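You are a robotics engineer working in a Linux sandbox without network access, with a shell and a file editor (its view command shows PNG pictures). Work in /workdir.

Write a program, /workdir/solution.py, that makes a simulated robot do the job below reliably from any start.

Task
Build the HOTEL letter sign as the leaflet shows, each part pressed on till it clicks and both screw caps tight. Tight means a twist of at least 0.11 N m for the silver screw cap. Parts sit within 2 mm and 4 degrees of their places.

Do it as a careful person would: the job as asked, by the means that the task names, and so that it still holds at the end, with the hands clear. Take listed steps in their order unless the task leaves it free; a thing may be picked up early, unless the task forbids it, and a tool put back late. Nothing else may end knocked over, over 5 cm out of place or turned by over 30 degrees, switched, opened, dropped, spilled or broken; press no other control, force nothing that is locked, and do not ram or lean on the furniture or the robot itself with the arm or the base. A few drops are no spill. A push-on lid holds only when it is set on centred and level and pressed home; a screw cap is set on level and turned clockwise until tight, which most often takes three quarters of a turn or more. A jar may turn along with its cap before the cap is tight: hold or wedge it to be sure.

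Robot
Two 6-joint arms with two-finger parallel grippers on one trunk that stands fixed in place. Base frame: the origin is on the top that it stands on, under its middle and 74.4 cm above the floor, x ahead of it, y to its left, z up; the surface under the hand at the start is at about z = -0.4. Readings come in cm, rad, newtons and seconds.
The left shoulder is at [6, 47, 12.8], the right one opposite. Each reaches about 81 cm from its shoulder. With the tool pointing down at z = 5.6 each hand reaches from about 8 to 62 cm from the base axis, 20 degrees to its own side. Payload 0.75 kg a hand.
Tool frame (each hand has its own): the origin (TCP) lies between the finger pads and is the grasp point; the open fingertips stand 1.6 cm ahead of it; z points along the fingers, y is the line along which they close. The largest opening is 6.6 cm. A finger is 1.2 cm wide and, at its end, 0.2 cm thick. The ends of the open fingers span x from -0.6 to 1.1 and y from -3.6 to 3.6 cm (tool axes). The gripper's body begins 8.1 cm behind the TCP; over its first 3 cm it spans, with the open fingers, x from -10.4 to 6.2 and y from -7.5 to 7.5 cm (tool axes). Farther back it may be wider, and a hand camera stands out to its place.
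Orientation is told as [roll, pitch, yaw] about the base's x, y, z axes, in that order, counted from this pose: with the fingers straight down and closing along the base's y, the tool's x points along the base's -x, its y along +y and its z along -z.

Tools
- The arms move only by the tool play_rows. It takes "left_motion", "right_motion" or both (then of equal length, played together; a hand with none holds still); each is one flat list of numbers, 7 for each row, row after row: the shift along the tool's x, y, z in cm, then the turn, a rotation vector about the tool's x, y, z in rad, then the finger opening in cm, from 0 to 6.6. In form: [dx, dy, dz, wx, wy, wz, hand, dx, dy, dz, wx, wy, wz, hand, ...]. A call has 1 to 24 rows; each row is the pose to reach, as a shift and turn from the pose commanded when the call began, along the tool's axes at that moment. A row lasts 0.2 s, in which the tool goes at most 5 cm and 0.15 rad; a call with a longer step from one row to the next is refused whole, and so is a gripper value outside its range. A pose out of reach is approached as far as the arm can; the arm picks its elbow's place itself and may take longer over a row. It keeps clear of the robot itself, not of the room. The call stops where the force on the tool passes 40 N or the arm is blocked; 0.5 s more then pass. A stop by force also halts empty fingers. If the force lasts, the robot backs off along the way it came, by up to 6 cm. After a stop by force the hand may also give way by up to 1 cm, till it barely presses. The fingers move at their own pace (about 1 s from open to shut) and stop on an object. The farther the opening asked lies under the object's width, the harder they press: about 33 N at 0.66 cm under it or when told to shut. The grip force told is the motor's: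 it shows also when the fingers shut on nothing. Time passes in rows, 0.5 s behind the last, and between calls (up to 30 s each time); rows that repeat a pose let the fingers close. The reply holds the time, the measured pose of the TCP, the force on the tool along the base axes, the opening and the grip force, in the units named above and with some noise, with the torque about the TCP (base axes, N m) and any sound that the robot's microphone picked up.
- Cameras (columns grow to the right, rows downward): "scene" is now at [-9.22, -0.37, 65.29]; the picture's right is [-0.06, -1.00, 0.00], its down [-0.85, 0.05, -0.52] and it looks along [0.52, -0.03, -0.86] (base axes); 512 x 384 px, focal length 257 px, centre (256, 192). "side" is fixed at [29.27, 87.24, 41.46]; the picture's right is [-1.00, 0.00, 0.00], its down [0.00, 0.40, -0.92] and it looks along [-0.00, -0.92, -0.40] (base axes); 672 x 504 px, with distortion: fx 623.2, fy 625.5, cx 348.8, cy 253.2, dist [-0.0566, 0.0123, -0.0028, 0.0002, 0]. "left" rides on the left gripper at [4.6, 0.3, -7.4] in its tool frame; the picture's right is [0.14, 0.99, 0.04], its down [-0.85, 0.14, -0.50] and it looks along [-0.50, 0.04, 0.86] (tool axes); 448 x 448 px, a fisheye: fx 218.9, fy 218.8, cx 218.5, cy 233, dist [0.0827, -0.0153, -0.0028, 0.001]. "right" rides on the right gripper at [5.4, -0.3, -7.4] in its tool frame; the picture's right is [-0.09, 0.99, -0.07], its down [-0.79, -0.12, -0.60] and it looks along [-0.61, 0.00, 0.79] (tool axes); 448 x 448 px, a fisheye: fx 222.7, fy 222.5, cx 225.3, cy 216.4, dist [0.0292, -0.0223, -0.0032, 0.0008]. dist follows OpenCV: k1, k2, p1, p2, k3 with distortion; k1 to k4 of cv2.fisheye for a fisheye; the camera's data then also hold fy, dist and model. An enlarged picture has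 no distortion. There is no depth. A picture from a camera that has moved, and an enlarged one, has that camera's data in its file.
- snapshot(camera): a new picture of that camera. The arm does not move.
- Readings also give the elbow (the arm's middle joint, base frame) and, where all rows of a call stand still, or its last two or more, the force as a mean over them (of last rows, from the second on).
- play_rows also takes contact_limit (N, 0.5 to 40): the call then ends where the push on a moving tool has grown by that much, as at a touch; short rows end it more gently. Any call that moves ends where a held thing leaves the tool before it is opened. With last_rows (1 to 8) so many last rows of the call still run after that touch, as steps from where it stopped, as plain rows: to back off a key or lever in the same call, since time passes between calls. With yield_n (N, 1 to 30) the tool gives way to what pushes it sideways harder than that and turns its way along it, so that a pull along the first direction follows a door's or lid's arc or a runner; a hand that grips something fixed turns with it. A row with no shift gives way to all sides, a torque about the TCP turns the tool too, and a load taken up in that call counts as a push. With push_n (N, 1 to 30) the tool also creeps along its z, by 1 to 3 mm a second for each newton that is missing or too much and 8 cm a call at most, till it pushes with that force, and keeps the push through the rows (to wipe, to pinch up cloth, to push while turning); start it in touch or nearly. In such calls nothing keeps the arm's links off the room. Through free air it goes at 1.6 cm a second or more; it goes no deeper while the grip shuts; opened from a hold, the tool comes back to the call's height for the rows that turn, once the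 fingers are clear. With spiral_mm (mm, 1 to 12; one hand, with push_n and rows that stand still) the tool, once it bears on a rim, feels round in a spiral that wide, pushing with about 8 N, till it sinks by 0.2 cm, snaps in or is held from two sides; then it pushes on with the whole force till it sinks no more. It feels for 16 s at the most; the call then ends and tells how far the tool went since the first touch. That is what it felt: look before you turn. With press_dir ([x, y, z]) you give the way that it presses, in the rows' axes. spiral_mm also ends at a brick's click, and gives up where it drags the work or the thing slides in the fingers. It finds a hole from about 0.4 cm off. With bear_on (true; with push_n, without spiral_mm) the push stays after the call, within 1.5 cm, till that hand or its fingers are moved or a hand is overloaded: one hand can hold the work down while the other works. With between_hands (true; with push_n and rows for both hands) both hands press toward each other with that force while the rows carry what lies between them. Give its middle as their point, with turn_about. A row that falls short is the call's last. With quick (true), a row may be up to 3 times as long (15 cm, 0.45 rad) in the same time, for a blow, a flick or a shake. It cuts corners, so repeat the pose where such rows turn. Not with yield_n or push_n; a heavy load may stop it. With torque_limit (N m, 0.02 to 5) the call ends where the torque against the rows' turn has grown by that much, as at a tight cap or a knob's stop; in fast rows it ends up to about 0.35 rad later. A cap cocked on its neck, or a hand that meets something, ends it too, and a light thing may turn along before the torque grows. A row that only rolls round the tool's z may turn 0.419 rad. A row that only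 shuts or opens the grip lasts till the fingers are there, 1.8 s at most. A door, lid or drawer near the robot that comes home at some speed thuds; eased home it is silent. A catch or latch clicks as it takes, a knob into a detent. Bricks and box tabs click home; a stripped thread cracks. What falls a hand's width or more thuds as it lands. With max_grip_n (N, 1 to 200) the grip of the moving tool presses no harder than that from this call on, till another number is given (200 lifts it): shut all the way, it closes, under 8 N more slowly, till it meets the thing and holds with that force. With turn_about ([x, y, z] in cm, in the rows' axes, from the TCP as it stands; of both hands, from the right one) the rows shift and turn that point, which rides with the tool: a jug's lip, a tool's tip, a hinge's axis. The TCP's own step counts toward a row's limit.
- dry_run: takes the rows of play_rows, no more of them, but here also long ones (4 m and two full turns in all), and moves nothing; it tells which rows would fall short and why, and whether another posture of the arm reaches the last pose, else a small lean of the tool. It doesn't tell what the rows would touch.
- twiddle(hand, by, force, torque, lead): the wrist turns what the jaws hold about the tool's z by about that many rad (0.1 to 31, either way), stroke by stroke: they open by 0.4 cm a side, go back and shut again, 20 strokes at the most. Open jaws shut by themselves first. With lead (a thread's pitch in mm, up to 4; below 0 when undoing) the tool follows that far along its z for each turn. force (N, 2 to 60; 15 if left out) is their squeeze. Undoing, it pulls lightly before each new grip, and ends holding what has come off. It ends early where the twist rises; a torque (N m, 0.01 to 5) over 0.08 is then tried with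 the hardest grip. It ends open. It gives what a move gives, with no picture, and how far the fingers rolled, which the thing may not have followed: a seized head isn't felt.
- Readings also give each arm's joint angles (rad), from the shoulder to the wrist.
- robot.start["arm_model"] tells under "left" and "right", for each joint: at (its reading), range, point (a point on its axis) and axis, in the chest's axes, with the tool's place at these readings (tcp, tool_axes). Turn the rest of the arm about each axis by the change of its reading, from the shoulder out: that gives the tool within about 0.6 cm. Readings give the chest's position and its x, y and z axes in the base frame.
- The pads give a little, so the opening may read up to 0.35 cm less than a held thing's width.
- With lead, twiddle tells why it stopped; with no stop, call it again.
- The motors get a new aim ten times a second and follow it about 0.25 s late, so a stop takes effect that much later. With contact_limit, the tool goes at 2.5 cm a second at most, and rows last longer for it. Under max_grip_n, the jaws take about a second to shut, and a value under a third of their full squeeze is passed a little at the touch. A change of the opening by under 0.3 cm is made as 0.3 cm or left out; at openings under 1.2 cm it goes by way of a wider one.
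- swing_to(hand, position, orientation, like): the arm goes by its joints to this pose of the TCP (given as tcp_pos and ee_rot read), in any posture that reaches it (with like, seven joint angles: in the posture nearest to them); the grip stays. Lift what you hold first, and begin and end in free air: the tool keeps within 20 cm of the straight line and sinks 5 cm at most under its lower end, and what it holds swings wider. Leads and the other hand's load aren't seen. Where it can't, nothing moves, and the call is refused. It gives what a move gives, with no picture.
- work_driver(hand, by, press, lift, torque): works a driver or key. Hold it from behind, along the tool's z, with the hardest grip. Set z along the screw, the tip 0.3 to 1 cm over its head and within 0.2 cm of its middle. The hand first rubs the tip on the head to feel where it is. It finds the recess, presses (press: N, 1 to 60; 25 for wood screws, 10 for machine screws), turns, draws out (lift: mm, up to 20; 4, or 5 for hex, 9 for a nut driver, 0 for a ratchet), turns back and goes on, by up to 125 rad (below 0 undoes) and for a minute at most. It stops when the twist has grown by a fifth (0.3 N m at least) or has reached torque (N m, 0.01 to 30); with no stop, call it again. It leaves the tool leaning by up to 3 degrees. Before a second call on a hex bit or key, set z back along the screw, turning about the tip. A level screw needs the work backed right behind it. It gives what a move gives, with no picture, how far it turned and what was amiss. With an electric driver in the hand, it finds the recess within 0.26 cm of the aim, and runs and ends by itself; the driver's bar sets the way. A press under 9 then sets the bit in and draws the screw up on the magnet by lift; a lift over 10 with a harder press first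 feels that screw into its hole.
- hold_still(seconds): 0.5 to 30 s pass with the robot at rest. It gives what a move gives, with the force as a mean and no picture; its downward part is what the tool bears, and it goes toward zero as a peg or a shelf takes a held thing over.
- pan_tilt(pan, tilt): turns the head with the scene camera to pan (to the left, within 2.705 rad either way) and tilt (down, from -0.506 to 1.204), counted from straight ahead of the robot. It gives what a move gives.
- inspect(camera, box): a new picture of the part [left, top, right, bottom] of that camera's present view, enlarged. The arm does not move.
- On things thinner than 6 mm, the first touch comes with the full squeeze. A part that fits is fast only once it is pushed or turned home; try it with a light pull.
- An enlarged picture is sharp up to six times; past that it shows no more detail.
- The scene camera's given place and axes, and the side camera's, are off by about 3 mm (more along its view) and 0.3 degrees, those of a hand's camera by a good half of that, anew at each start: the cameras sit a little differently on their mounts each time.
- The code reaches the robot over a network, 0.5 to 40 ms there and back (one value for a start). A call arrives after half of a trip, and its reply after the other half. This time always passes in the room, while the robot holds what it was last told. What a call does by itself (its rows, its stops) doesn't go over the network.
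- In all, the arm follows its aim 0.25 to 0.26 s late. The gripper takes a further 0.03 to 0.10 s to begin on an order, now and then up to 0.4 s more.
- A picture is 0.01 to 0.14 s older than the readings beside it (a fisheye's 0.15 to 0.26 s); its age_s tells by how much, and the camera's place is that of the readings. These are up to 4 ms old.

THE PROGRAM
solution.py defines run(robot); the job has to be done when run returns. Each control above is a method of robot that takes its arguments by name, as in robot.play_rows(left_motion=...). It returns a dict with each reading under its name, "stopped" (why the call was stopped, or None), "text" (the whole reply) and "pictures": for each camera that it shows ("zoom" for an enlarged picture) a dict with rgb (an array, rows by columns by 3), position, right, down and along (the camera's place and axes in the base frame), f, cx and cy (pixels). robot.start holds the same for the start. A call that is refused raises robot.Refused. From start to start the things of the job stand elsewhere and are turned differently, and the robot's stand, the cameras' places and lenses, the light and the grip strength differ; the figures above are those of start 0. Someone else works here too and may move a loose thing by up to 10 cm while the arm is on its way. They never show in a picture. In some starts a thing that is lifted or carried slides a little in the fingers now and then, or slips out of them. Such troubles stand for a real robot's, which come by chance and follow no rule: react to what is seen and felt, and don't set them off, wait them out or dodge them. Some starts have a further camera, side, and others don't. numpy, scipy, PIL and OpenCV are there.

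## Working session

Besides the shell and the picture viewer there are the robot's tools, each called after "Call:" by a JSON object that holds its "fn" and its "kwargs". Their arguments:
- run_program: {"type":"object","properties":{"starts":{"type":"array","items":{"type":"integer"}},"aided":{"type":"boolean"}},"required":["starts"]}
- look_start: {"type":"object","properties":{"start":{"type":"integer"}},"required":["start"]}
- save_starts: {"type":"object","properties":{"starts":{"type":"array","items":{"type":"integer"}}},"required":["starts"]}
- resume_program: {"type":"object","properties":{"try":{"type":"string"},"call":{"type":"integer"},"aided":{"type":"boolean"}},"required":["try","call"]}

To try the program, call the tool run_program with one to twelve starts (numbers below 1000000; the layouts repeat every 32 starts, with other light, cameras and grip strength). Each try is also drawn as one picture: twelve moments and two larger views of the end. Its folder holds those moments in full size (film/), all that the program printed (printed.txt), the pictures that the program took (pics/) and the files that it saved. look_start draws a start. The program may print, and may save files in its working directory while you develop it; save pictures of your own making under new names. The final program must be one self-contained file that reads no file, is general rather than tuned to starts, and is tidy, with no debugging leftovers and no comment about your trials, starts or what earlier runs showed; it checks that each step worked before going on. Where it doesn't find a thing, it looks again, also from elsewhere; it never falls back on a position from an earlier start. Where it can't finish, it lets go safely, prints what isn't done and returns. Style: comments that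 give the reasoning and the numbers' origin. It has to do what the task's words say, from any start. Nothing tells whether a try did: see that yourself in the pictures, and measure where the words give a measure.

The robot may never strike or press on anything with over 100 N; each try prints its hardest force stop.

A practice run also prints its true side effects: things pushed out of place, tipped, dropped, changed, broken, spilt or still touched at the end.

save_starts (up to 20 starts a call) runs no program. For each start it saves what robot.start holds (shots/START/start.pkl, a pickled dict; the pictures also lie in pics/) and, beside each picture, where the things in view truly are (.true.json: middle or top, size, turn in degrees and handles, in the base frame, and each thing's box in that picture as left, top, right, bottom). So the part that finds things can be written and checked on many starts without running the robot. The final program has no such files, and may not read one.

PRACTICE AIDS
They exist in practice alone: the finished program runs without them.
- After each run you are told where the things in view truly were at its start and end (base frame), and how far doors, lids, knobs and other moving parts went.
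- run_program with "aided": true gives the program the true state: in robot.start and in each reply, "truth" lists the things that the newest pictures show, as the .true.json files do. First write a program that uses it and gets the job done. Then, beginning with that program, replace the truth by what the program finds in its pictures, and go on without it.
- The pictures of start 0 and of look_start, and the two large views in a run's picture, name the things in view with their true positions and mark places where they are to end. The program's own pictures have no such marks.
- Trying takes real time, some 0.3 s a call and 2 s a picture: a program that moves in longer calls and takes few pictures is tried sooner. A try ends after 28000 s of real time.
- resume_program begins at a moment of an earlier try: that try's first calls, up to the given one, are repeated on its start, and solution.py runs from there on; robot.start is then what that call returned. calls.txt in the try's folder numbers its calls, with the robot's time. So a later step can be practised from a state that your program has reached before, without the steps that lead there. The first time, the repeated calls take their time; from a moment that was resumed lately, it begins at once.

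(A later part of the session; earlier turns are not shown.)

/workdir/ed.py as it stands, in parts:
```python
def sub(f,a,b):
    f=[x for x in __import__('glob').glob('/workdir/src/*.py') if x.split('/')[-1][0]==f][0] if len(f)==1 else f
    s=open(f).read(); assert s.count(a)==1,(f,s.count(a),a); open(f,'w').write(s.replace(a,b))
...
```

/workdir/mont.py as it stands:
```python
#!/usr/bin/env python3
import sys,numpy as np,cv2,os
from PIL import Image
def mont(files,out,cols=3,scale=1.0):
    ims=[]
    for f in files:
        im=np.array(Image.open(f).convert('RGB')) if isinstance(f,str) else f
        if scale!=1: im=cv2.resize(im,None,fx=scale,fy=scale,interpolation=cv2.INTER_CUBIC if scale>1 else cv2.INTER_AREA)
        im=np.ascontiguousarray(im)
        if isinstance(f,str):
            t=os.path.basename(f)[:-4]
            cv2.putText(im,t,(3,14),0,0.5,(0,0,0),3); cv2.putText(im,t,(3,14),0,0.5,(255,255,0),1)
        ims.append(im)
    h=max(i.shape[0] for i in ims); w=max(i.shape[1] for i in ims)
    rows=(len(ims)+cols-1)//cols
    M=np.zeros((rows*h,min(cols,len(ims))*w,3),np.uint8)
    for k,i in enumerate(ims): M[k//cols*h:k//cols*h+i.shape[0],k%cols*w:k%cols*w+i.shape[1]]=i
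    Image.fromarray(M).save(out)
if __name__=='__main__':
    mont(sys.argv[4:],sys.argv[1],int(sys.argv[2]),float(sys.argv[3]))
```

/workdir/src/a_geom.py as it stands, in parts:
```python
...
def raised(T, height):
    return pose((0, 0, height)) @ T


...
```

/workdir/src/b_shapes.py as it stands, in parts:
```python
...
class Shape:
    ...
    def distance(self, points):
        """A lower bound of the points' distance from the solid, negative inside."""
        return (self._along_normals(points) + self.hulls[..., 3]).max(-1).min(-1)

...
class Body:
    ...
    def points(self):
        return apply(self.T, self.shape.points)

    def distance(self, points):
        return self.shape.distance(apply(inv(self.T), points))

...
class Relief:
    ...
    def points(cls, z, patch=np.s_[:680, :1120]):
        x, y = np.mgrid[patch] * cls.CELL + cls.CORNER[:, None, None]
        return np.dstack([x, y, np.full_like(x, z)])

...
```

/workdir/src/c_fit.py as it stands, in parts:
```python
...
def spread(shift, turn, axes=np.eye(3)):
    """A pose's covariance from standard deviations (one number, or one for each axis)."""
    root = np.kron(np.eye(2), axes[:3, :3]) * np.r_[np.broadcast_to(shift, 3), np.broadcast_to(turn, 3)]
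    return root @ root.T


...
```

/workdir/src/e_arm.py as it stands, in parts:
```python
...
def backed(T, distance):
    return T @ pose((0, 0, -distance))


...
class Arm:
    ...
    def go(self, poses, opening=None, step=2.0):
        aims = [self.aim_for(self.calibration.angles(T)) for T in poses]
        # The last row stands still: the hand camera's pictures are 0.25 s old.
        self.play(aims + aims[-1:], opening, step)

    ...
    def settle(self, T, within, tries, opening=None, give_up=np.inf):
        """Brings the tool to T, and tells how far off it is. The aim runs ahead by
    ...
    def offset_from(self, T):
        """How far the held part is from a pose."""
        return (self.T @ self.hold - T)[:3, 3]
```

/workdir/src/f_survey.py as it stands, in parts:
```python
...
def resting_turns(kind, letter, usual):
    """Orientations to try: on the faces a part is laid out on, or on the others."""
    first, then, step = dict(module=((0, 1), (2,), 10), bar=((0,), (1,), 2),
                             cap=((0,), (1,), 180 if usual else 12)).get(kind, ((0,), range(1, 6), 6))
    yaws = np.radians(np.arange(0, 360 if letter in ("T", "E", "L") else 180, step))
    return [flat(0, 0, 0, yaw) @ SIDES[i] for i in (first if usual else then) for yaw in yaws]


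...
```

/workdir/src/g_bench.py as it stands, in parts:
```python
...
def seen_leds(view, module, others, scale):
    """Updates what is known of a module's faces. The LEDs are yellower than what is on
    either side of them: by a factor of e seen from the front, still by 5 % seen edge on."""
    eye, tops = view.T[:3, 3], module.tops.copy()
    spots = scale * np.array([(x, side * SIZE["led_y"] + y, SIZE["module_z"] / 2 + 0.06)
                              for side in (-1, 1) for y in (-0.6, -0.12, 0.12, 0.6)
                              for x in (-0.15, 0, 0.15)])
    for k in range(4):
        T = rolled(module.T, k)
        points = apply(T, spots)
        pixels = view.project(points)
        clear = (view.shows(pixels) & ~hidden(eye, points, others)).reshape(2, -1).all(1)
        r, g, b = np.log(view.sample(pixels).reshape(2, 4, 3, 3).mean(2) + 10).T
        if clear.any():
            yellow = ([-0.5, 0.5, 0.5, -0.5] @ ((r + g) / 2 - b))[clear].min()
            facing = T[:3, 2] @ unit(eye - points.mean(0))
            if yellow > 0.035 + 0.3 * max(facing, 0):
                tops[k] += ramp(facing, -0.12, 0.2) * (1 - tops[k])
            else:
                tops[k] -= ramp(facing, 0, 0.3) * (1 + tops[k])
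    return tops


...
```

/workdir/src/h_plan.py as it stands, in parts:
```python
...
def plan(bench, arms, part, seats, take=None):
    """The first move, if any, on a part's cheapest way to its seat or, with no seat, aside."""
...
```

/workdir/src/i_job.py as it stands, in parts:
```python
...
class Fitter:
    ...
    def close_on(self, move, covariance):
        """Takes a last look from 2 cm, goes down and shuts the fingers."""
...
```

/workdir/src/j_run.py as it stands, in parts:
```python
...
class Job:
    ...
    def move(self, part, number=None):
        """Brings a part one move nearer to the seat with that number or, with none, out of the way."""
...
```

```bash
cd /workdir && cat src/h_*.py
```

```text
# --------------------------------------------------------------------------
# Planning grasps. A part that no single grasp brings to its seat, because it
# lies on its side or on the other arm's half, is set down and taken anew.
# --------------------------------------------------------------------------

SLACK = 0.8                                        # how much wider than the part the fingers open
REGRASP_COST = 2.5                                 # on the scale of Grasps.costs
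EARLY_RELEASE = 0.35                               # a brick let go this far from upright rights itself


def seats_of(bench, kind, i):
    """Where the i-th part of a kind belongs: all poses that look alike."""
    s, base = SIZE, bench.plate
    if kind == "face":
        base = next(part for part in bench.seated if (part.kind, part.letter) == ("block", LETTERS[i]))
    place = dict(module=(slot_x(i), s["row_y"], s["module_z"] / 2 - s["slot_z"]),
                 block=((i - 2) * s["pitch"], s["row_y"], s["block_z"] / 2),
                 face=(0, 0, (s["block_z"] + s["face_z"]) / 2),
                 bar=(0, s["groove_y"], s["bar_z"] / 2 - s["groove_z"]),
                 cap=((2 * i - 1) * s["stud_x"], s["stud_y"], s["cap_z"] / 2))[kind]
    ways = 12 if kind == "cap" else 1 if kind in ("block", "face") and LETTERS[i] in "TEL" else 2
    return [base.T @ flat(*np.multiply(place, bench.scale), np.pi * (2 * k / ways + (kind == "bar") / 2))
            for k in range(ways)]


def pinches(kind, letter):
    """Pairs of faces to grip: the middle's x and y, the direction between them, their distance."""
    s, (X, Y, Z) = SIZE, np.eye(3)
    if kind == "cap":
        return [(0, 0, X, 2 * s["cap_r"]), (0, 0, Y, 2 * s["cap_r"]),
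                (0, 0, unit(X + Y), 2 * s["cap_r"]), (0, 0, unit(X - Y), 2 * s["cap_r"])]
    if kind == "module":
        return ([(0, 0, Y, 2 * s["module_y"]), (0, 0, Z, s["module_z"])]
                + [(0, y, X, 2 * s["module_x"]) for y in (-1.1, 0, 1.1)])
    if kind == "bar":
        return [(0, y, way, width) for y in (-6.2, -2.2, 2.2, 6.2)
                for way, width in ((X, 2 * s["bar_x"]), (Z, s["bar_z"]))]
    stem, beam, wide = s["stem"], s["beam"], 2 * s["letter_x"]
    x, y = (wide - stem) / 2, s["letter_y"] - beam / 2
    return dict(
        H=[(0, k, X, wide) for k in (-y, 0, y)] + [(j, k, X, stem) for j in (-x, x) for k in (-2.5, 2.5)]
        + [(0, 0, Y, beam)],
        O=[(0, k, X, wide) for k in (-1.6, 0, 1.6)] + [(j, 0, X, stem) for j in (-x, x)]
        + [(0, k, Y, beam) for k in (-y, y)],
        T=[(0, 0, X, stem), (0, -2.5, X, stem), (0, y, X, wide), (-2.2, y, Y, beam), (2.2, y, Y, beam)],
        E=[((s["e_beam"] - wide / 2) / 2, 0, X, s["e_beam"] + wide / 2), (0, y, X, wide), (0, -y, X, wide)]
        + [(0.7, k, Y, beam) for k in (-y, 0, y)],
        L=[(-x, -0.4, X, stem), (-x, 2.5, X, stem), (0, -y, X, wide), (0.7, -y, Y, beam)])[letter]


@functools.lru_cache(None)
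class Grasps:
    """All ways to hold a shape: each pinch, from all round its closing axis, at two depths."""

    # How far the fingertips reach past the part's middle. They have to stay
    # some 3 mm above what the part lies on or sinks into.
    DEPTHS = dict(module=(-0.1, -0.28), block=(0.1, -0.45), face=(0.15, 0.0), bar=(0.05, -0.15),
                  cap=(0.1, -0.2))

    def __init__(self, shape, kind, letter, scale):
        # A cap is to be turned, so it is held near the tool's axis.
        tip, rows = TIP - (0.1 * (kind == "cap"), 0, 0), []
        for x, y, way, width in pinches(kind, letter):
            middle, width = scale * np.array([x, y, 0]), scale * width
            ends, rest = hand_points(width + SLACK)
            first = -UP if way[2] == 0 else np.cross(way, (0, 1, 0))
            for angle, closing, (shallow, depth) in itertools.product(
                    np.radians(np.arange(0, 360, 10)), (way, -way), enumerate(self.DEPTHS[kind])):
                ahead = apply(pose(turn=angle * way), first)
                G = pose(middle + depth * ahead, np.c_[np.cross(closing, ahead), closing, ahead]) @ pose(-tip)
                room = shape.distance(apply(G, ends)).min()
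                if room > 0.1 and shape.distance(apply(G, rest)).min() > 1:
                    out_of_view = apply(inv(G), shape.corners)[:, 0].max() > 8.5
                    rows.append((G, width, norm(middle), 0.3 * (shallow + out_of_view) + ramp(room, 0.3, 0.1),
                                 apply(G, ends), apply(G, rest)))
        self.kind = kind
        self.poses, self.widths, self.offsets, self.flaws, self.ends, self.rest = map(np.array, zip(*rows))

    def costs(self, T, relief, arms, seating=False):
        """How awkward each arm and grasp is with the part at T; infinite if impossible."""
        tools = T @ self.poses
        lean = np.arccos(np.clip(-tools[:, 2, 2], -1, 1))
        costs, some = np.full((len(arms), len(tools)), np.inf), lean < 1.2
        for cost, arm in zip(costs, arms):
            cost[some] = arm.chain.strain(tools[some])
        some = np.isfinite(costs).any(0)
        ends, rest = apply(T, self.ends[some]), apply(T, self.rest[some])
        blocked = (relief.headroom(ends, 0.125) < 0.2) | (relief.headroom(rest, 1.25) < 0.8)
        costs[:, some] += (np.where(blocked, np.inf, 0) + 0.6 * (relief.headroom(ends, 0.375) < 0.2)
                           + ramp(relief.headroom(rest, 2.5), 2.5, 0.5))
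        if seating:
            # A leaning hand is pushed aside as it bears down; a part held off its middle tips.
            costs += 50 * lean ** 2 + 0.45 * self.offsets
            costs[:, (lean > 0.1) & (self.kind == "cap")] = np.inf
        return costs + self.flaws + 1.5 * lean ** 2 + 0.15 * self.offsets


def stable_turns(shape):
    """The ways a shape can stand, each with its height as a multiple of its footing."""
    for side in SIDES:
        corners = apply(side, shape.corners)
        foot = corners[corners[:, 2] < corners[:, 2].min() + 0.01]
        footing = min(foot[:, :2].max(0).min(), -foot[:, :2].min(0).max())
        if -foot[0, 2] < 9 * footing:
            yield side, -foot[0, 2] / footing


def free_places(part, relief, level):
    """Poses on flat, free ground, mostly between the arms, with a cost for tall ones."""
    rng, places = np.random.default_rng(0), []
    ways = list(stable_turns(part.shape))
    for side, tallness in ways[:1] if tilt_of(part.T) < 0.7 else ways:
        half = abs(apply(side, part.shape.corners)).max(0)
        patch = np.mgrid[-1:1:12j, -1:1:12j, 0:1].reshape(3, -1).T * (half + 0.6)
        found = []
        for x, y, yaw in rng.uniform((8, -1, -np.pi), (50, 1, np.pi), (3000, 3)):
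            T = flat(x, 10 * y + 25 * y ** 5, 0, yaw)
            heights = relief.under(apply(T, patch))
            if np.ptp(heights) < 0.05 and heights[0] < level + 1.5:
                found.append((raised(T, heights[0] + half[2]) @ side, 8 * ramp(tallness, 1.5, 3)))
                if len(found) == (200 if tilt_of(part.T) < 0.7 else 70):
                    break
        places += found
    return places


Move = collections.namedtuple("Move", "part arm grasp width target last cost")


def opening_for(move, relief):
    """An opening that leaves the fingers as much room on their outside as on their inside."""
    slack = SLACK
    while slack < 1.8:
        ends = apply(move.grasp, hand_points(move.width + 2 * slack - 0.4)[0])
        if (move.part.shape.distance(ends).min() < 0.1
                or relief.headroom(apply(move.part.T, ends), 0.125) < 0.15):
            break
        slack += 0.2
    return min(move.width + slack, WIDEST)


def pressing_pose(arm, part, seat, scale):
    """The upright hand with its fingertips on top of a seated part: strain, pose, opening."""
    # The two tips press on either side of the part's middle, clear of a block's pegs.
    x = SIZE["letter_x"] - SIZE["stem"] / 2
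    a, b = scale * np.array(dict(H=((-x, 0), (x, 0)), O=((-x, 0), (x, 0)), E=((-x, 0), (1.05, 0)),
                                 L=((-1.4, 1.9), (0.85, -2.85))).get(part.letter, ((0, 0), (0, 0))))
    top = seat @ flat(*(a + b) / 2, part.shape.half[2], np.arctan2(*(b - a)[::-1]))
    poses = np.array([top @ pose(turn=spun("z", yaw) @ DOWN) @ pose(-TIP) for yaw in (-np.pi / 2, np.pi / 2)])
    strain = arm.chain.strain(poses)
    return strain.min(), poses[strain.argmin()], norm(b - a)


def seating_costs(bench, arms, part, seats, relief):
    """For each seat pose, arm and grasp. The arm has to be able to press there, too."""
    grasps = Grasps(part.shape, part.kind, part.letter, bench.scale)
    strain = [[2 * pressing_pose(arm, part, seats[0], bench.scale)[0]] for arm in arms]
    return np.array([grasps.costs(T, relief, arms, True) for T in seats]) + strain


def direct_cost(bench, arms, part, seats):
    grasps, relief = Grasps(part.shape, part.kind, part.letter, bench.scale), bench.relief(part)
    return (grasps.costs(part.T, relief, arms) + seating_costs(bench, arms, part, seats, relief)).min()


def plan(bench, arms, part, seats, take=None):
    """The first move, if any, on a part's cheapest way to its seat or, with no seat, aside."""
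    grasps, relief = Grasps(part.shape, part.kind, part.letter, bench.scale), bench.relief(part)
    take = grasps.costs(part.T, relief, arms) if take is None else take
    if seats:
        targets, onward = list(seats), seating_costs(bench, arms, part, seats, relief)
    else:
        targets = [T for T, tall in free_places(part, relief, bench.level) if not tall
                   and bench.plate.distance(T[:3, 3]) > 4 and norm((T - part.T)[:3, 3]) > 8]
        # Chance has a say, so that a part doesn't go to and fro between two bad places.
        onward = np.reshape([grasps.costs(T, relief, arms) + np.random.rand() for T in targets],
                            (-1, *take.shape))
    if not targets:
        return []
    if seats and (take + onward).min() > REGRASP_COST:
        puts, retakes = [], []
        for T, extra in free_places(part, relief, bench.level):
            retake = grasps.costs(T, relief, arms)
            rolls = part.kind == "module" and abs(T[2, 2]) > 0.9 > abs(part.T[2, 2]) + 0.2
            for angle in (0, -EARLY_RELEASE, EARLY_RELEASE) if rolls else (0,):
                early = T @ pose(turn=(0, angle, 0))
                targets.append(raised(early, 0.25 * bool(angle) - relief.headroom(apply(early, part.shape.corners))))
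                puts.append(grasps.costs(targets[-1], relief, arms) + 0.4 if angle else retake)
                retakes.append(retake + extra + REGRASP_COST)
        finish = onward
        for _ in range(3 if puts else 0):
            rest = (np.array(retakes) + onward.min(0)).min((1, 2), keepdims=True)
            onward = np.vstack([finish, puts + rest])
    total = take + onward
    k, a, g = np.unravel_index(total.argmin(), total.shape)
    if np.isfinite(total[k, a, g]):
        return [Move(part, arms[a], grasps.poses[g], grasps.widths[g], targets[k], k < len(seats), total.min())]
    return []


def plan_hand_over(bench, arms, part, seats):
    """The two moves that roll a bar by a quarter turn: one hand passes it to the other,
    each leaning 45 degrees to its own side. One hand alone can't lean far enough."""
    grasps, relief = Grasps(part.shape, part.kind, part.letter, bench.scale), bench.relief(part)
    take, by_end, options = grasps.costs(part.T, relief, arms), grasps.offsets > 4, []
    for x, yaw, quarters in itertools.product((34, 42), (-np.pi / 2, np.pi / 2), range(4)):
        T = rolled(flat(x, 0, 0, yaw), quarters + 0.5)
        T = raised(T, 3 - relief.headroom(part.at(T).points(), 2.5))
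        there = grasps.costs(T, relief, arms)
        there[np.outer((1, -1), (T @ grasps.poses)[:, 1, 2]) > -0.6] = np.inf
        for a, arm in enumerate(arms):
            # One hand holds an end, if possible the first. The second doesn't come from underneath.
            first = take[a] + there[a] + 3 * ~by_end
            g = first.argmin()
            second = np.where((by_end != by_end[g]) & (grasps.poses[:, 2, 2] < 0.5), there, np.inf)
            second[a] = np.inf
            options.append((Move(part, arm, grasps.poses[g], grasps.widths[g], T, False,
                                 first[g] + second.min()), second))
    first, second = min(options, key=lambda option: option[0].cost)
    if not np.isfinite(first.cost):
        return []
    then = plan(bench, arms, part, seats, second) or plan(bench, arms, part, [], second)
    return then and [first, *then]


def next_moves(bench, arms, part, seats):
    """The moves up to the next letting go; none if there is no way."""
    if part.kind == "bar" and seats:
        # Its top and its bottom look alike: until a press has told, either may be the top.
        ways = [rolled(part.T, quarters) for quarters in ((0,) if part.tops[0] else (0, 2))]
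        for part.T in sorted(ways, key=tilt_of):
            moves = (plan if tilt_of(part.T) < np.pi / 4 else plan_hand_over)(bench, arms, part, seats)
            if moves:
                break
    else:
        moves = plan(bench, arms, part, seats)
    # A part that is hemmed in is moved aside, or else one of its neighbours.
    for other in sorted(bench.loose, key=lambda other: part.distance(other.points()).min())[:3]:
        moves = moves or plan(bench, arms, other, [])
    return moves
```

```bash
cd /workdir && cat src/i_*.py
```

```text
# --------------------------------------------------------------------------
# Handling the parts
# --------------------------------------------------------------------------

# How far above its seat a part first touches: the depth of the slot or the
# groove, the height of the module, the pegs or the stud.
ENTRY = dict(module=SIZE["slot_z"], block=SIZE["module_z"] - SIZE["slot_z"], face=SIZE["peg_z"],
             bar=SIZE["groove_z"], cap=SIZE["stud_z"])
TIGHT = 0.11                                       # N m, as the task gives it


class Fitter:
    """Takes, carries, inserts and fastens parts. One arm works while the other rests."""

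    def __init__(self, robot, arms, bench):
        self.robot, self.arms, self.bench, self.arm = robot, arms, bench, None

    def use(self, arm):
        """Puts the working arm to rest and takes another, or none."""
        if self.arm and self.arm is not arm:
            self.arm.travel(self.arm.rest, self.bench.relief(), opening=WIDEST)
        self.arm = arm

    def calibrate(self, arm):
        """Looks at the sign from several poses, first from a height that no error can bridge."""
        self.use(arm)
        bench, shoulder, mounted = self.bench, arm.chain.shoulder, False
        side = np.sign(shoulder[1])
        way = (bench.plate.T[:3, 3] + (0, 15 * side, 0) - shoulder) * [1, 1, 0]
        x, y, _ = shoulder + unit(way) * np.clip(norm(way), 32, 48)
        for dx, height, yaw, lean in ((0, 20, 0, 0), (4, 15, -0.9, 0.1), (9, 11, 0.7, -0.2)):
            turn = spun("y", lean) @ spun("z", yaw * side) @ DOWN
            arm.go([pose((x + dx, y, bench.level + height), turn)], WIDEST, 4.0)
            mounted = mounted or arm.find_mount()
            arm.look(bench.things())
        arm.calibrated = True

    def look_at(self, part):
        return self.arm.look(self.bench.things(part) + [self.bench.mat], [part])

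    def take(self, move):
        """Picks a part up, unless a closer look calls for another plan."""
        self.use(move.arm)
        arm, bench, part = move.arm, self.bench, move.part
        # The first look is from above, whatever the grasp: a grazing view misjudges distance.
        axis = np.cross((part.T @ move.grasp)[:3, 2], -UP)
        upright = np.r_[0, 0, 0, unit(axis) * max(0, np.arcsin(norm(axis)) - 0.35)]
        arm.travel(backed(moved(part.T, upright) @ move.grasp, 4.5), bench.relief(), opening=WIDEST)
        found, score = bench.find_again(self.look_at(part), part)
        if score < least_score(part) - 0.1:
            bench.refute(part)
            raise Mishap("the part isn't where it was")
        change = gap(part.T, found.T)
        part.T, part.tops = found.T, found.tops
        if norm(change[:3]) > 0.5 or norm(change[3:]) > 0.2:
            return False
        self.close_on(move, spread((0.12, 0.12, 0.03), (0.005, 0.005, 0.03)))
        return True

    def close_on(self, move, covariance):
        """Takes a last look from 2 cm, goes down and shuts the fingers."""
        arm, part = move.arm, move.part
        opening = opening_for(move, self.bench.relief(part))
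        for _ in range(3):
            arm.settle(backed(part.T @ move.grasp, 2), 0.25, 2, opening)
            fit = fit_body(self.look_at(part), part, self.bench.things(part), covariance)
            if fit.score < least_score(part) - 0.2:
                raise Mishap("the part has just been moved")
            part.T = fit.T
            if arm.settle(part.T @ move.grasp, 0.13, 3, give_up=0.6) < 0.35:
                break
        else:
            raise Mishap("the fingers don't get round the part")
        arm.play([arm.aim], 0)
        # The pads give by about 1 mm.
        if abs(arm.width + 0.1 - move.width) > 0.25:
            raise Mishap("the fingers didn't get the part")
        # Closing has centred and aligned it.
        slide = gap(inv(move.grasp), inv(arm.T) @ part.T) * [1, 0, 1, 0, 1, 0]
        arm.held, arm.hold, arm.grip = part, moved(inv(move.grasp), slide), arm.width
        part.seat = None

    def hand_over(self, place, move):
        """Holds the part out, for the other hand to take."""
        giver, bench = self.arm, self.bench
        self.carry(place)
        self.check_hold()
        self.arm = move.arm
        self.arm.travel(backed(move.part.T @ move.grasp, 6), bench.relief(), opening=move.width + SLACK)
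        self.look_at(move.part)
        self.close_on(move, spread((0.2, 0.2, 0.03), 0.02, self.arm.T))
        giver.release(6)
        giver.travel(giver.rest, bench.relief(), opening=WIDEST)

    def carry(self, T):
        """Brings the held part to a pose."""
        arm = self.arm
        load = [apply(arm.hold, arm.held.shape.points[::4])]
        arm.travel(T @ inv(arm.hold), self.bench.relief(arm.held), load)

    def check_hold(self):
        """Looks where the hand is, and how the part sits in it."""
        arm, bench, part = self.arm, self.bench, self.arm.held
        if arm.width < arm.grip - 0.5:
            raise Mishap("the part has slipped out")
        part.T = arm.T @ arm.hold
        near_sign = bench.plate.distance(part.T[:3, 3]) < 7
        view = arm.look(bench.sign() if near_sign else bench.things(part) + [bench.mat], bench.loose)
        view.T = inv(arm.T) @ arm.calibration.poses(arm.q)[1]
        # Between the fingers it can slide along the tool's x and z, and turn about y. The
        # depth of the narrow bar and caps shows only to 3 mm, worse than the grasp gave it.
        depth = 0.02 if part.kind in ("bar", "cap") else 0.15
        fit = fit_body(view, part.at(arm.hold), [], spread((0.15, 0.05, depth), (0.03, 0.05, 0.02)))
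        if fit.score < 0.85:
            slid = fit_body(view, part.at(arm.hold), [], spread((0.45, 0.05, 0.45), (0.03, 0.15, 0.02)))
            fit = slid if slid.score > fit.score + 0.1 else fit
        if fit.score < 0.4:
            raise Mishap("the part doesn't sit in the fingers as it should")
        arm.hold, part.T = fit.T, arm.T @ fit.T

    def set_down(self, T):
        """Lets the held part go at a pose just below it."""
        arm, part = self.arm, self.arm.held
        if norm(gap(T, levelled(T))) > 0.1:
            # It is to tip upright by itself; the next look tells whether it has.
            arm.settle(T @ inv(arm.hold), 0.12, 3)
            part.tops = np.array([0.2, 0, 0, 0])
        else:
            arm.settle(raised(T, 0.3) @ inv(arm.hold), 0.3, 1)
            arm.lower(0.3, 0)
        part.T = levelled(arm.T @ arm.hold)
        part.T = raised(part.T, -self.bench.relief(part).headroom(part.points()))
        arm.release()

    def put_away(self):
        """Sets the held part down on the nearest free place that the hand can get to."""
        arm, part = self.arm, self.arm.held
        part.T, relief = arm.T @ arm.hold, self.bench.relief(part)
        places = np.array([T for T, _ in free_places(part, relief, self.bench.level)])
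        tools = places @ inv(arm.hold)
        room = relief.headroom(apply(tools, np.vstack(hand_points(arm.grip + SLACK))), 1.25)
        cost = (arm.chain.strain(tools) + 100 * ramp(room, 0.1, -0.1) + 5 * tools[:, 2, 2]
                + 0.05 * norm(places[:, :3, 3] - part.T[:3, 3]))
        self.carry(raised(places[cost.argmin()], 2))
        self.set_down(places[cost.argmin()])

    def insert(self, seat):
        """Sets the held part on its seat so that it sinks in. The play is only 0.3 mm."""
        arm, part = self.arm, self.arm.held
        entry = ENTRY[part.kind] * self.bench.scale
        rim = raised(seat, entry)
        if part.kind == "bar":
            # Too long to drop in all at once, it is tilted to dip in with one corner.
            along, front = seat[:3, 1] * np.sign(apply(inv(arm.hold), TIP)[1]), -self.bench.plate.T[:3, 1]
            rim = moved(rim, np.r_[0.2 * UP - 0.6 * along - 0.3 * front,
                                   np.cross(UP, 0.02 * along + 0.13 * front)])
        self.carry(raised(rim, 2))
        self.check_hold()
        for _ in range(4):
            arm.settle(raised(rim, 0.45) @ inv(arm.hold), 0.2, 2)
            self.check_hold()
            arm.settle(raised(rim, 0.15) @ inv(arm.hold), 0.1, 3)
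            arm.lower(arm.offset_from(seat)[2] - entry + 0.3, 2)
            if part.kind == "bar":
                inside = self.slide_into_corner(seat, front, along)
            else:
                # On the rim, it is stirred until it drops in. Not so a block:
                # 3 N sideways lever the module under it out of its slot.
                if part.kind == "cap" or arm.offset_from(seat)[2] > entry - 0.22 and part.kind != "block":
                    arm.stir()
                inside = arm.offset_from(seat)[2] < entry - 0.2 and norm(arm.offset_from(seat)[:2]) < 0.3
            if inside or self.robot.clicks:
                return
        raise Mishap("the part doesn't go in")

    def slide_into_corner(self, seat, front, along):
        """Slides the bar's low corner to the groove's front wall and along it to the end,
        where the rest can drop in. Tells whether both walls have stopped it."""
        arm = self.arm
        arm.slide(np.linspace(0.2 * front, 1.6 * front, 8) + 0.2 * ROUND[:8])
        for _ in range(10):
            before = arm.offset_from(seat)
            if abs(before @ front) > 0.4 or before @ along > 0.8:
                break
            arm.slide(np.linspace(0.1 * along, 0.4 * along, 5) + 0.25 * (ROUND[1:6] - ROUND[0]))
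            # Friction alone reads up to 6 N; 12 N would shift the mat.
            if -arm.force @ along > 8 and (arm.offset_from(seat) - before) @ along < 0.12:
                arm.play([arm.aim_for(arm.q)])
                arm.lower(0.3, 2)
                return True
        return False

    def seen_in_seat(self, part):
        """The pose in which the hand camera sees an inserted part; None if it isn't in its seat."""
        view = self.arm.look(self.bench.sign(part), self.bench.loose + [part])
        fit = fit_body(view, part, self.bench.sign(part), spread((0.1, 0.1, 0.2), 0.03))
        off = part.at(fit.T).points() - part.points()
        if (fit.score > least_score(part) and norm(off[:, :2]).max() < 0.35
                and abs(off[:, 2].mean()) < ENTRY[part.kind] - 0.1):
            return fit.T
        return None

    def stands_out(self, part):
        """How far an inserted part is above its seat."""
        T = self.seen_in_seat(part)
        if T is None:
            part.doubts += 1
            raise Mishap("the part isn't in its seat")
        return (T - part.T)[2, 3]

    def go_above(self, part):
        """Brings the fingertips of the hand that is better placed over a seated part."""
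        scale = self.bench.scale
        self.use(min(self.arms, key=lambda arm: pressing_pose(arm, part, part.T, scale)[0]
                     + (arm is not self.arm)))
        _, tool, opening = pressing_pose(self.arm, part, part.T, scale)
        self.arm.travel(raised(tool, 2.6), self.bench.relief(), opening=opening)
        return tool

    def press_home(self, part, clicks):
        """Presses on an inserted part with the fingertips, harder and harder until it clicks.
        Tells how far above its seat the fingertips found it in the end.

        Pressing from the grip would do worse: the fingers slide from about 22 N
        on, and they twist the part, which levers out the one beneath.
        """
        tool = self.go_above(part)
        arm, high = self.arm, max(self.stands_out(part), 0.15)  # the catch bears 1.5 mm before home
        arm.settle(raised(tool, high + 0.35), 0.2, 2)
        arm.lower(high + 0.2, 3)
        aim, force = arm.aim_for(arm.q), 3
        part.doubts += 1
        # Catches take up to 25 N, friction in the joints some more; at 40 N the robot stops.
        for goal in (18, 24, 29, 33, 36, 39, 42):
            if self.robot.clicks < clicks and norm(arm.force) < 33 and high > -0.5:
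                arm.push(-np.outer(np.r_[np.linspace(force, goal, 4)[1:], goal], UP), aim)
                force, high = goal, (arm.T - tool)[2, 3]
        arm.push(-np.outer(np.linspace(force, 0, 4)[1:], UP), aim)
        arm.go([raised(tool, 2.6)])
        return high

    def screw_on(self, cap):
        """Turns a cap clockwise, stroke by stroke, until it is tight. The stops hold the plate."""
        if not (self.arm and self.arm.held):
            self.go_above(cap)
        arm, twists = self.arm, []

        def hand(roll, tool=cap.T @ pose(turn=DOWN) @ pose((0.1, 0, 0) - TIP)):
            """That pose of the tool, turned about the stud until the wrist has this roll."""
            return cap.T @ flat(0, 0, 0, arm.calibration.angles(tool)[5] - roll) @ inv(cap.T) @ tool

        def tight():
            # While the cap runs free, the reading is the wrist's own friction, 0.1 N m at
            # most, with a noise of 0.03. A weak grip slips on the cap at little over TIGHT.
            net = np.array(twists) - min(0.1, np.median(twists or 0))
            return net[-2:].sum() / 2 > TIGHT + 0.07 or net[-8:].sum() / 8 > TIGHT

        # The thread has nearly four turns, a stroke 0.8 of one.
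        for _ in range(8):
            if not arm.held:
                arm.go([raised(hand(roll), 1.5) for roll in (arm.q[5], 0, -2.6)], 2 * cap.shape.half[0] + SLACK)
                self.stands_out(cap)
                arm.settle(hand(-2.6), 0.1, 3)
                arm.play([arm.aim], 0)
            roll, tool = arm.q[5], raised(arm.T, -0.1)
            while roll < 2.4 and not tight():
                roll += 0.42
                arm.go([hand(roll, tool)])
                twists.append(arm.torque[2])
            arm.release(1.5)
            if tight():
                break
        cap.doubts += 1
        return tight() and self.stands_out(cap) < 0.2
```

```bash
cd /workdir && cat src/j_*.py x/hooks.py build.py ed.py lg seg
```

```text
# --------------------------------------------------------------------------
# The job
# --------------------------------------------------------------------------

# The leaflet's steps after the first (the plate lies in its stops): which parts, and how many.
STEPS = dict(module=5, block=5, face=5, bar=1, cap=2)


class Job:
    """Decides what to do next from what is known, so it can go on after any mishap."""

    def __init__(self, robot):
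        self.robot = Listener(robot)
        self.arms = [Arm(self.robot, "left"), Arm(self.robot, "right")]
        self.bench = self.camera = self.fitter = None

    def open_seats(self):
        done = [(part.kind, part.seat) for part in self.bench.seated if part.fast] if self.bench else []
        return [(kind, i) for kind in STEPS for i in range(STEPS[kind]) if (kind, i) not in done]

    def begin(self):
        """Clears the view, and finds the plate and the parts."""
        for arm in self.arms:
            arm.swing(arm.chain.angles(arm.rest))
        for pan, tilt in ((0, 1.0), (0.2, 0.9), (-0.2, 1.1)):
            self.robot.pan_tilt(pan=pan, tilt=tilt)
            view = panorama(self.robot)
            plate = find_plate(view)
            if plate:
                self.bench, self.camera = Bench(view, *plate), view.T
                self.bench.search(view, KIT)
                self.fitter = Fitter(self.robot, self.arms, self.bench)
                return
        raise Mishap("the plate is nowhere to be seen")

    def survey(self):
        self.fitter.use(None)
        view = panorama(self.robot)
        view.T = self.camera
        self.bench.review(view)
        self.bench.search(view, KIT)

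    def look_around(self):
        """Looks for missing parts again, and then with the hand cameras from all over the bench."""
        bench = self.bench
        self.survey()
        for arm, (x, y) in itertools.product(self.arms, ((15, 12), (38, 10), (42, 32), (24, 40))):
            if bench.missing():
                self.fitter.use(arm)
                spot = (x, y * np.sign(arm.chain.shoulder[1]), bench.level + 14)
                arm.travel(pose(spot, DOWN), bench.relief(), opening=WIDEST)
                bench.search(arm.look(bench.things() + [bench.mat]), KIT)
        if bench.missing():
            bench.refuted.clear()
            raise Mishap("a part is nowhere to be seen")

    def recover(self):
        """Sets down what is held, draws the arms in and looks over the bench anew."""
        fitter = self.fitter
        if not fitter:
            return
        # What has come loose is what the hand was nearest to.
        snapped = [part for part in self.bench.seated if part.fast and part.kind != "cap"]
        snapped.sort(key=lambda part: min(part.distance(apply(arm.T, TIP)) for arm in self.arms))
        for part in snapped[:self.robot.pops]:
            part.fast, part.doubts = False, 0
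        self.robot.pops = 0
        for arm in sorted(self.arms, key=lambda arm: arm.held is not None):
            if norm((arm.T - arm.rest)[:3, 3]) > 5:
                fitter.arm = arm
                if arm.held in self.bench.loose and arm.width > 0.5:
                    arm.go([raised(arm.T, 2)])
                    arm.swing(arm.q)
                    try:
                        fitter.put_away()
                    finally:
                        arm.held = None
                else:
                    arm.release()
                    arm.swing(arm.q)
                fitter.use(None)
        self.survey()

    def choose(self):
        """The next part and its seat, from the pairing that needs the fewest regrasps."""
        bench, kind = self.bench, self.open_seats()[0][0]
        numbers = [i for other, i in self.open_seats() if other == kind]
        parts = [part for part in bench.loose if part.kind == kind]
        costs = np.full((len(parts), len(numbers)), 100.0)
        for (j, part), (k, i) in itertools.product(enumerate(parts), enumerate(numbers)):
            if part.letter in ("", LETTERS[i]):
                costs[j, k] = min(4, direct_cost(bench, self.arms, part, seats_of(bench, kind, i)))
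        j, k = min(zip(*linear_sum_assignment(costs)), key=lambda pair: costs[pair])
        return parts[j], numbers[k]

    def move(self, part, number=None):
        """Brings a part one move nearer to the seat with that number or, with none, out of the way."""
        bench, fitter = self.bench, self.fitter
        moves = next_moves(bench, self.arms, part, [] if number is None else seats_of(bench, part.kind, number))
        if not moves:
            bench.refute(part)
            raise Mishap("there is no way to grasp the " + part.kind)
        if not fitter.take(moves[0]):
            return
        move = moves[-1]
        if len(moves) > 1:
            fitter.hand_over(moves[0].target, move)
        if move.last:
            self.robot.clicks = 0
            fitter.insert(move.target)
            part.T, part.seat, part.doubts = move.target, number, 0
            bench.loose.remove(part)
            bench.seated.append(part)
            if part.kind != "cap":
                move.arm.release()
        else:
            fitter.carry(raised(move.target, 2))
            fitter.check_hold()
            fitter.set_down(move.target)

    def fasten(self, parts):
        """Makes the last of these seated parts fast; any others lie under it."""
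        robot, fitter, part = self.robot, self.fitter, parts[-1]
        home = robot.clicks >= len(parts) and part.kind != "cap"
        if not home and (part.doubts >= 2 or robot.clicks < len(parts) - 1):
            self.bench.unseat(part)
            raise Mishap("the part has to come out again")
        if part.kind == "cap":
            home = fitter.screw_on(part)
        elif not home:
            height = fitter.press_home(part, len(parts))
            home = robot.clicks >= len(parts)
            if not home and part.doubts >= 2 and abs(height) < 0.15:
                if part.kind == "bar":
                    # Twice down to the groove's floor with no click: it is upside down.
                    part.T, part.tops = rolled(part.T, 2), np.array([1, -1, -1, -1])
                    return self.bench.unseat(part)
                home = fitter.stands_out(part) < 0.07  # a catch that hasn't taken lifts it again
            seen = fitter.seen_in_seat(part) if home and part.kind == "block" else None
            if seen is not None:
                # A block may sit a degree askew, which is more than its face's play.
                part.T = moved(part.T, gap(part.T, seen) * [1, 1, 0, 0, 0, 1])
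        if home:
            robot.clicks = 0
            for part in parts:
                part.fast = True

    def advance(self):
        """Does the next thing that the first open step needs."""
        bench = self.bench
        if not bench:
            return self.begin()
        for arm in self.arms:
            if not arm.calibrated:
                self.fitter.calibrate(arm)
        unfastened = [part for part in bench.seated if not part.fast]
        unfastened = [part for part in unfastened if part.kind != "cap"] or unfastened
        if unfastened:
            part, number = unfastened[-1], unfastened[-1].seat
        elif any(part.kind == self.open_seats()[0][0] for part in bench.loose):
            part, number = self.choose()
        else:
            return self.look_around()
        in_place = part.at(seats_of(bench, part.kind, number)[0])
        for other in bench.loose:
            if other is not part and in_place.distance(other.points()).min() < (0.5 if unfastened else 1):
                return self.move(other)
        return self.fasten(unfastened) if unfastened else self.move(part, number)


def run(robot):
    job, trouble = Job(robot), False
    # A part takes two to five actions; after 25 with no part gained, the job is given up.
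    actions = collections.Counter()
    while max(actions.values(), default=0) < 30:
        still_open = len(job.open_seats())
        actions[still_open] += 1
        try:
            if trouble:
                job.recover()
                trouble = False
            if still_open and actions[still_open] <= 25:
                job.advance()
            else:
                if job.fitter:
                    job.fitter.use(None)
                break
        except Mishap as mishap:
            print("Trying anew:", mishap)
            trouble = True
    todo = [f"{kind} {i + 1}" for kind, i in job.open_seats()]
    print("Not done: " + ", ".join(todo) if todo else "The sign is built.")


import time, pickle, traceback
np.set_printoptions(precision=2,suppress=True,linewidth=200)
LOG=open('log.txt','w'); ST=dict(t=0,n=0,w=time.time(),fits=[],tw=[])
def log(*a): _print('%4d'%ST['t'],*a,file=LOG,flush=True)
_print=print
def print(*a):
    log('MISHAP' if a[0].startswith('Try') else 'END',*a[a[0].startswith('Try'):])
    if a[0].startswith('Try'):
        if 'v' in ST and 'b' in ST: ST['v'].T=ST['vT']; dump(ST['v'],ST['b'].bench.things(),'mishap')
    else: _print(*a)
def dump(view,bodies,name):
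    k=2 if view.rgb.shape[0]<500 else 1
    im=cv2.resize(view.rgb*(.7+.3*view.usable[...,None]),None,fx=k,fy=k,interpolation=cv2.INTER_CUBIC).clip(0,255).astype('u1')
    for u in (view.project(visible_edges(view,bodies,spacing=5)[0])+.5)*k-.5:
        if 0<=u[0]<im.shape[1]-1 and 0<=u[1]<im.shape[0]-1: im[int(u[1]):int(u[1])+2,int(u[0]):int(u[0])+2]=(255,0,0)
    cv2.imwrite('%03d%s.jpg'%(ST['n'],name),im[...,::-1],[1,85])
def keep(s,view,name):
    v=dict(vars(view)); v['rgb']=np.uint8(v['rgb']); [v.pop(k,0) for k in('field','fit')]
    pickle.dump((v,s.plate.T,s.scale,s.grey,np.packbits(np.uint8(s.cluttered)),[[(p.kind,p.letter,p.T) for p in L] for L in(s.loose,s.seated)]),open(name+'.pkl','wb'))
def hook(cls,name,before=None,after=None):
    f=getattr(cls,name)
    def g(self,*a,**k):
        c=before(self,*a,**k) if before else None
        try: r=f(self,*a,**k)
        except Mishap:
            if name in('stands_out','check_hold','take','hand_over'): after(self,None,c,*a,**k)
            raise
        if after: after(self,r,c,*a,**k)
        return r
    setattr(cls,name,g)
_fb=fit_body
def fit_body(*a):
    f=_fb(*a); ST['fits'].append(f); return f
FIT=lambda:'/'.join('%.2f'%f.score for f in ST['fits'][-2:])
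def _note(s,r,c,reply):
    ST['t']=reply['t']
    if reply.get('heard') or reply['stopped']: log('   HEARD' ,reply.get('heard'),reply['stopped'],s.force)
    ST['tw'].append(s.torque[2])
hook(Arm,'note',after=_note)
hook(Fitter,'__init__',lambda s,*a:ST.update(b=s))
def _look(s,v,c,*a): ST['n']+=1; ST['v']=v; ST['vT']=v.T; ST['fits']=[]; ST['l']='#%d look %.2f/%d %s'%(ST['n'],v.fit.score,v.fit.count,v.surprise[:3])
hook(Arm,'look',after=_look)
def _again(s,r,c,view,part):
    if view.fisheye is not None:
        log('  ',ST['l'],'part %.2f'%r[1],gap(part.T,r[0].T),r[0].tops if part.kind=='module' else ''); dump(view,s.things(part)+[r[0],s.mat],'sight')
        keep(s,view,'%03d'%ST['n'])
hook(Bench,'find_again',after=_again)
def _hold(s,r,c):
    log('  ',ST['l'],'hold',FIT(),gap(c,s.arm.hold),'w %.2f'%s.arm.width); v=ST['v']; v.T=s.arm.calibration.poses(s.arm.q)[1]; dump(v,s.bench.things(),'hold')
hook(Fitter,'check_hold',lambda s:s.arm.hold,_hold)
LEAN=lambda T:int(round(180-np.degrees(tilt_of(T))))
hook(Fitter,'take',lambda s,m:log('MOVE',m.part.kind,m.part.letter,m.arm.name,m.part.T[:3,3],'->',m.target[:3,3],'seat' if m.last else 'stage','lean',LEAN(m.part.T@m.grasp),LEAN(m.target@m.grasp),'w %.2f cost %.1f wall %d'%(m.width,m.cost,time.time()-ST['w'])),
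     lambda s,r,c,m:log('  ',ST['l'],'took',r,FIT(),'w %.2f'%m.arm.width,'miss',gap(m.part.T@m.grasp,m.arm.T)[:3]))
hook(Fitter,'insert',lambda s,seat:ST.update(seat=seat))
def OFF():
    b=ST.get('b'); return gap(np.eye(4),inv(ST['seat'])@b.arm.T@b.arm.hold) if 'seat' in ST and b.arm and b.arm.held and norm((b.arm.held.T-ST['seat'])[:3,3])<4 else ''
hook(Arm,'lower',lambda s,d,f:OFF(),lambda s,r,c,d,f:log('   lower',c,OFF(),s.force))
hook(Arm,'push',None,lambda s,r,c,f,a:log('   push %d'%norm(np.array(f))[-1],OFF(),apply(s.T,TIP),s.force))
hook(Arm,'release',lambda s,r=0:r==1.5 and log('   TWIST',np.array(ST['tw'][-12:]),'w %.2f'%s.width))
hook(Fitter,'seen_in_seat',None,lambda s,r,c,p:(log('  ',ST['l'],'STANDS',FIT(),gap(np.eye(4),inv(p.T)@ST['fits'][-1].T)),dump(ST['v'],s.bench.things(),'seated')))
hook(Fitter,'calibrate',None,lambda s,r,c,a:log('calibrated',s.arm.name,ST['l']))
def _search(s,r,c,view,keys):
    if len(keys)==len(KIT): ST['n']+=1; log('#%d SURVEY missing'%ST['n'],s.missing(),'scale %.3f'%s.scale,s.plate.T[:3,3]); dump(view,s.things(),'survey'); keep(s,view,'%03ds'%ST['n'])
hook(Bench,'search',None,_search)
hook(Fitter,'hand_over',None,lambda s,r,c,p,m:(log('  ',ST['l'],'HANDED',FIT(),'w %.2f'%m.arm.width,m.arm.held and gap(inv(m.grasp),m.arm.hold)),dump(ST['v'],s.bench.things(),'hand')))
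def peek(b,point,half=12,cam='scene'):
    v=View(b.robot.start['pictures'][cam]); v.T=b.camera if cam=='scene' else v.T
    u=v.project(np.array(point)); r=half*v.f[0]/norm(point-v.T[:3,3])
    im=b.robot.inspect(camera=cam,box=[float(x) for x in (u[0]-r,u[1]-.75*r,u[0]+r,u[1]+.75*r)])['pictures']['zoom']['rgb']
    ST['n']+=1; cv2.imwrite('%03dpeek.jpg'%ST['n'],np.uint8(im)[...,::-1]); log('   #%d peek'%ST['n'])
SET=open('settle.txt','w')
hook(Arm,'settle',lambda s,T,*a,**k:ST.update(goal=s.calibration.angles(T),att=0,desc=int('give_up' in k)),lambda s,r,c,*a,**k:(ST.pop('goal'),r>.35 and log('   settle off %.2f'%r)))
def _play(s,r,c,*a,**k):
    if 'goal' in ST: _print(ST['t'],int(s.name=='left'),ST['desc'],ST['att'],*ST['goal'],*(s.aim-s.aim_for(ST['goal'])),*(s.q-ST['goal']),file=SET,flush=True); ST['att']+=1
hook(Arm,'play',None,_play)
_run=run
def run(robot):
    try: _run(robot)
    except Exception: log(traceback.format_exc()); _print('CRASH')
#!/usr/bin/env python3
"""build.py [letters] [extra.py]: concatenates src/*.py (and a dev extra) into solution.py"""
import sys,glob,os
a=sys.argv[1:]; letters=[x for x in a if not x.endswith('.py')]
fs=[f for f in sorted(glob.glob('/workdir/src/*.py')) if not letters or os.path.basename(f)[0] in letters[0]]+[x for x in a if x.endswith('.py')]
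s=''.join(open(f).read() for f in fs); compile(s,'solution.py','exec'); open('/workdir/solution.py','w').write(s); print(len(s.splitlines()),'lines')
def sub(f,a,b):
    f=[x for x in __import__('glob').glob('/workdir/src/*.py') if x.split('/')[-1][0]==f][0] if len(f)==1 else f
    s=open(f).read(); assert s.count(a)==1,(f,s.count(a),a); open(f,'w').write(s.replace(a,b))
def span(f,a,z,b):
    f=[x for x in __import__('glob').glob('/workdir/src/*.py') if x.split('/')[-1][0]==f][0] if len(f)==1 else f
    s=open(f).read(); assert s.count(a)==1,(f,s.count(a),a); i=s.index(a); j=s.index(z,i+1) if z else len(s); open(f,'w').write(s[:i]+b+s[j:])
#!/bin/bash
# lg RUN_PATTERN [grep pattern]: compact log
cat /workdir/runs/$1/log.txt | grep -E "${2:-.}" | sed -E 's/([0-9])\.([] ])/\1\2/g; s/ +/ /g; s/([[ -])0\./\1./g; s/\[ /[/g; s/ \]/]/g; s/,//g'
#!/bin/bash
# seg RUN t0 t1 [regex]
/workdir/lg $1 "${4:-.}" | awk -v a=$2 -v b=$3 '$1>=a && $1<=b' | cut -c1-${W:-135}
```

```bash
cd /workdir && cat > p1.py <<'EOF'
from ed import *
sub('g','''    either side of them: by a factor of e seen from the front, still by 5 % seen edge on."""''','''    either side of them: by 11 % at least even under glare, still by 5 % seen edge on."""''')
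sub('g','if yellow > 0.035 + 0.3 * max(facing, 0):','if yellow > 0.035 + 0.025 * max(facing, 0):')
sub('f','''    first, then, step = dict(module=((0, 1), (2,), 10), bar=((0,), (1,), 2),
                             cap=((0,), (1,), 180 if usual else 12)).get(kind, ((0,), range(1, 6), 6))
''','''    # Of the letters, only an L has another outline when it lies upside down.
    first, then, step = dict(module=((0, 1), (2,), 10), bar=((0,), (1,), 2), cap=((0,), (1,), 180 if usual else 12)
                             ).get(kind, ((0,), range(1, 5 + (letter == "L")), 6))
''')
sub('i','''            return False
        self.close_on(move, spread((0.12''','''            return False
        if upright.any():
            arm.go([backed(part.T @ move.grasp, 4.5)])
        self.close_on(move, spread((0.12''')
sub('h','''    for other in sorted(bench.loose, key=lambda other: part.distance(other.points()).min())[:3]:
        moves = moves or plan(bench, arms, other, [])
''','''    gaps = {other: part.distance(other.points()).min() for other in bench.loose}
    for other in sorted(gaps, key=gaps.get):
        if not moves and gaps[other] < 4:
            moves = plan(bench, arms, other, [])
''')
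sub('i','''        for _ in range(4):
            arm.settle(raised(rim, 0.45)''','''        # Each try pushes the part a little up between the fingers, so it seems to sink less.
        for sunk in (0.2, 0.15, 0.1, 0.05):
            arm.settle(raised(rim, 0.45)''')
sub('i','inside = arm.offset_from(seat)[2] < entry - 0.2 and','inside = arm.offset_from(seat)[2] < entry - sunk and')
EOF
python3 p1.py && ./build.py x/hooks.py && cat t17.py | head -30; ./lg 021_start36 MISHAP; ./lg 021_start33 MISHAP; cat dev.py | tail -25
```

```text
2215 lines
from dev import *
exec(load(*'abcdefg'))
R=[]
for f in sorted(glob.glob('runs/021*/0[0-5][0-9]*.pkl')):
    b,view=restore(f,globals()); eye=view.T[:3,3]
    spots=b.scale*np.array([(x,side*SIZE["led_y"]+y,SIZE["module_z"]/2+0.06) for side in(-1,1) for y in(-0.6,-0.12,0.12,0.6) for x in(-0.15,0,0.15)])
    for m in b.loose:
        if m.kind!='module' or view.fisheye is not None and norm(m.T[:3,3]-eye)>17: continue
        fit=fit_resting(view,m,b.things(m),Relief(b.floor,b.things(m)))
        if fit.score<.7 or fit.count<15: continue
        for k in range(4):
            T=rolled(fit.T,k); points=apply(T,spots); pixels=view.project(points)
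            clear=(view.shows(pixels)&~hidden(eye,points,b.things(m))).reshape(2,-1).all(1)
            r,g,bb=np.log(view.sample(pixels).reshape(2,4,3,3).mean(2)+10).T
            if clear.any(): R.append((view.fisheye is None,T[:3,2]@unit(eye-points.mean(0)),([-0.5,0.5,0.5,-0.5]@((r+g)/2-bb))[clear].min()))
R=np.array(R)
for sc in(0,1):
  for a,z in((-.12,.1),(.1,.3),(.3,.5),(.5,.75),(.75,1)):
    y=np.sort(R[(R[:,0]==sc)&(R[:,1]>a)&(R[:,1]<=z),2]); print(sc,a,len(y),np.int32(100*y[y>.02]))
for d in sorted(glob.glob('runs/021*')):
    S=np.loadtxt(d+'/settle.txt')
    for h in(0,1):
        A=S[(S[:,1]==h)&(S[:,3]==0)]
        if len(A): print(d[-2:],h,np.bincount(np.int32(S[S[:,1]==h,3])),np.int32(1e3*np.median(A[:,-6:],0)),np.round(1e3*1.5*np.median(abs(A[:,-6:]-np.median(A[:,-6:],0)),0),1))
 126 MISHAP the part doesn't go in
    acc=np.zeros((H,W,4),np.float32)
    for t in tiles:
        M=np.float32([[1,0,cx-t['cx']],[0,1,cy-t['cy']]])
        acc+=cv2.warpAffine(np.dstack([t['rgb'],np.ones((384,512))]).astype(np.float32),M,(W,H))
    d=dict(tiles[0]); d.update(cx=cx,cy=cy,rgb=(acc[...,:3]/np.maximum(acc[...,3:],1e-6)).astype(np.uint8)); return d
def load(*names):
    return '\n'.join(open(f).read() for f in sorted(glob.glob('/workdir/src/*.py')) if not names or os.path.basename(f)[0] in names)
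def draw(view,pts,k=2,im=None,col=(255,0,0)):
    if im is None: im=cv2.resize(view.rgb,None,fx=k,fy=k,interpolation=cv2.INTER_CUBIC).clip(0,255).astype('u1')
    for u in (view.project(pts)+.5)*k-.5:
        if 0<=u[0]<im.shape[1]-1 and 0<=u[1]<im.shape[0]-1: im[int(u[1]):int(u[1])+2,int(u[0]):int(u[0])+2]=col
    return im
def surveys():
    for d in sorted(glob.glob('/workdir/runs/00[45]_*')):
        if d.endswith('005_start0'): continue
        yield int(d.split('start')[1]),[pic(f) for f in sorted(glob.glob(d+'/pics/*zoom.png'))[:8]]
def restore(f,G):
    v,T,k,grey,cl,(L,S)=pickle.load(open(f,'rb')); w=G['View'].__new__(G['View']); vars(w).update(v); w.rgb=np.float32(w.rgb)
    Body,Relief=G['Body'],G['Relief']; b=G['Bench'].__new__(G['Bench']); key=round(k,6)
    if key not in restore.c:
        sh=G['kit_shapes'](k); room=G['surroundings'](T,k); restore.c[key]=(sh,room,Relief(-9,[Body(sh['mat',''],T,'mat')]+room).heights)
    b.shapes,b.room,b.floor=restore.c[key]; b.scale=k; b.grey=grey; b.refuted=[]; b.plate=Body(b.shapes['plate',''],T,'plate'); b.mat=Body(b.shapes['mat',''],T,'mat'); b.level=T[2,3]-1.1*k
    b.cluttered=np.unpackbits(cl).reshape(680,1120); b.loose,b.seated=[[Body(b.shapes[a,c],P,a,c) for a,c,P in X] for X in(L,S)]
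    return b,w
restore.c={}
```

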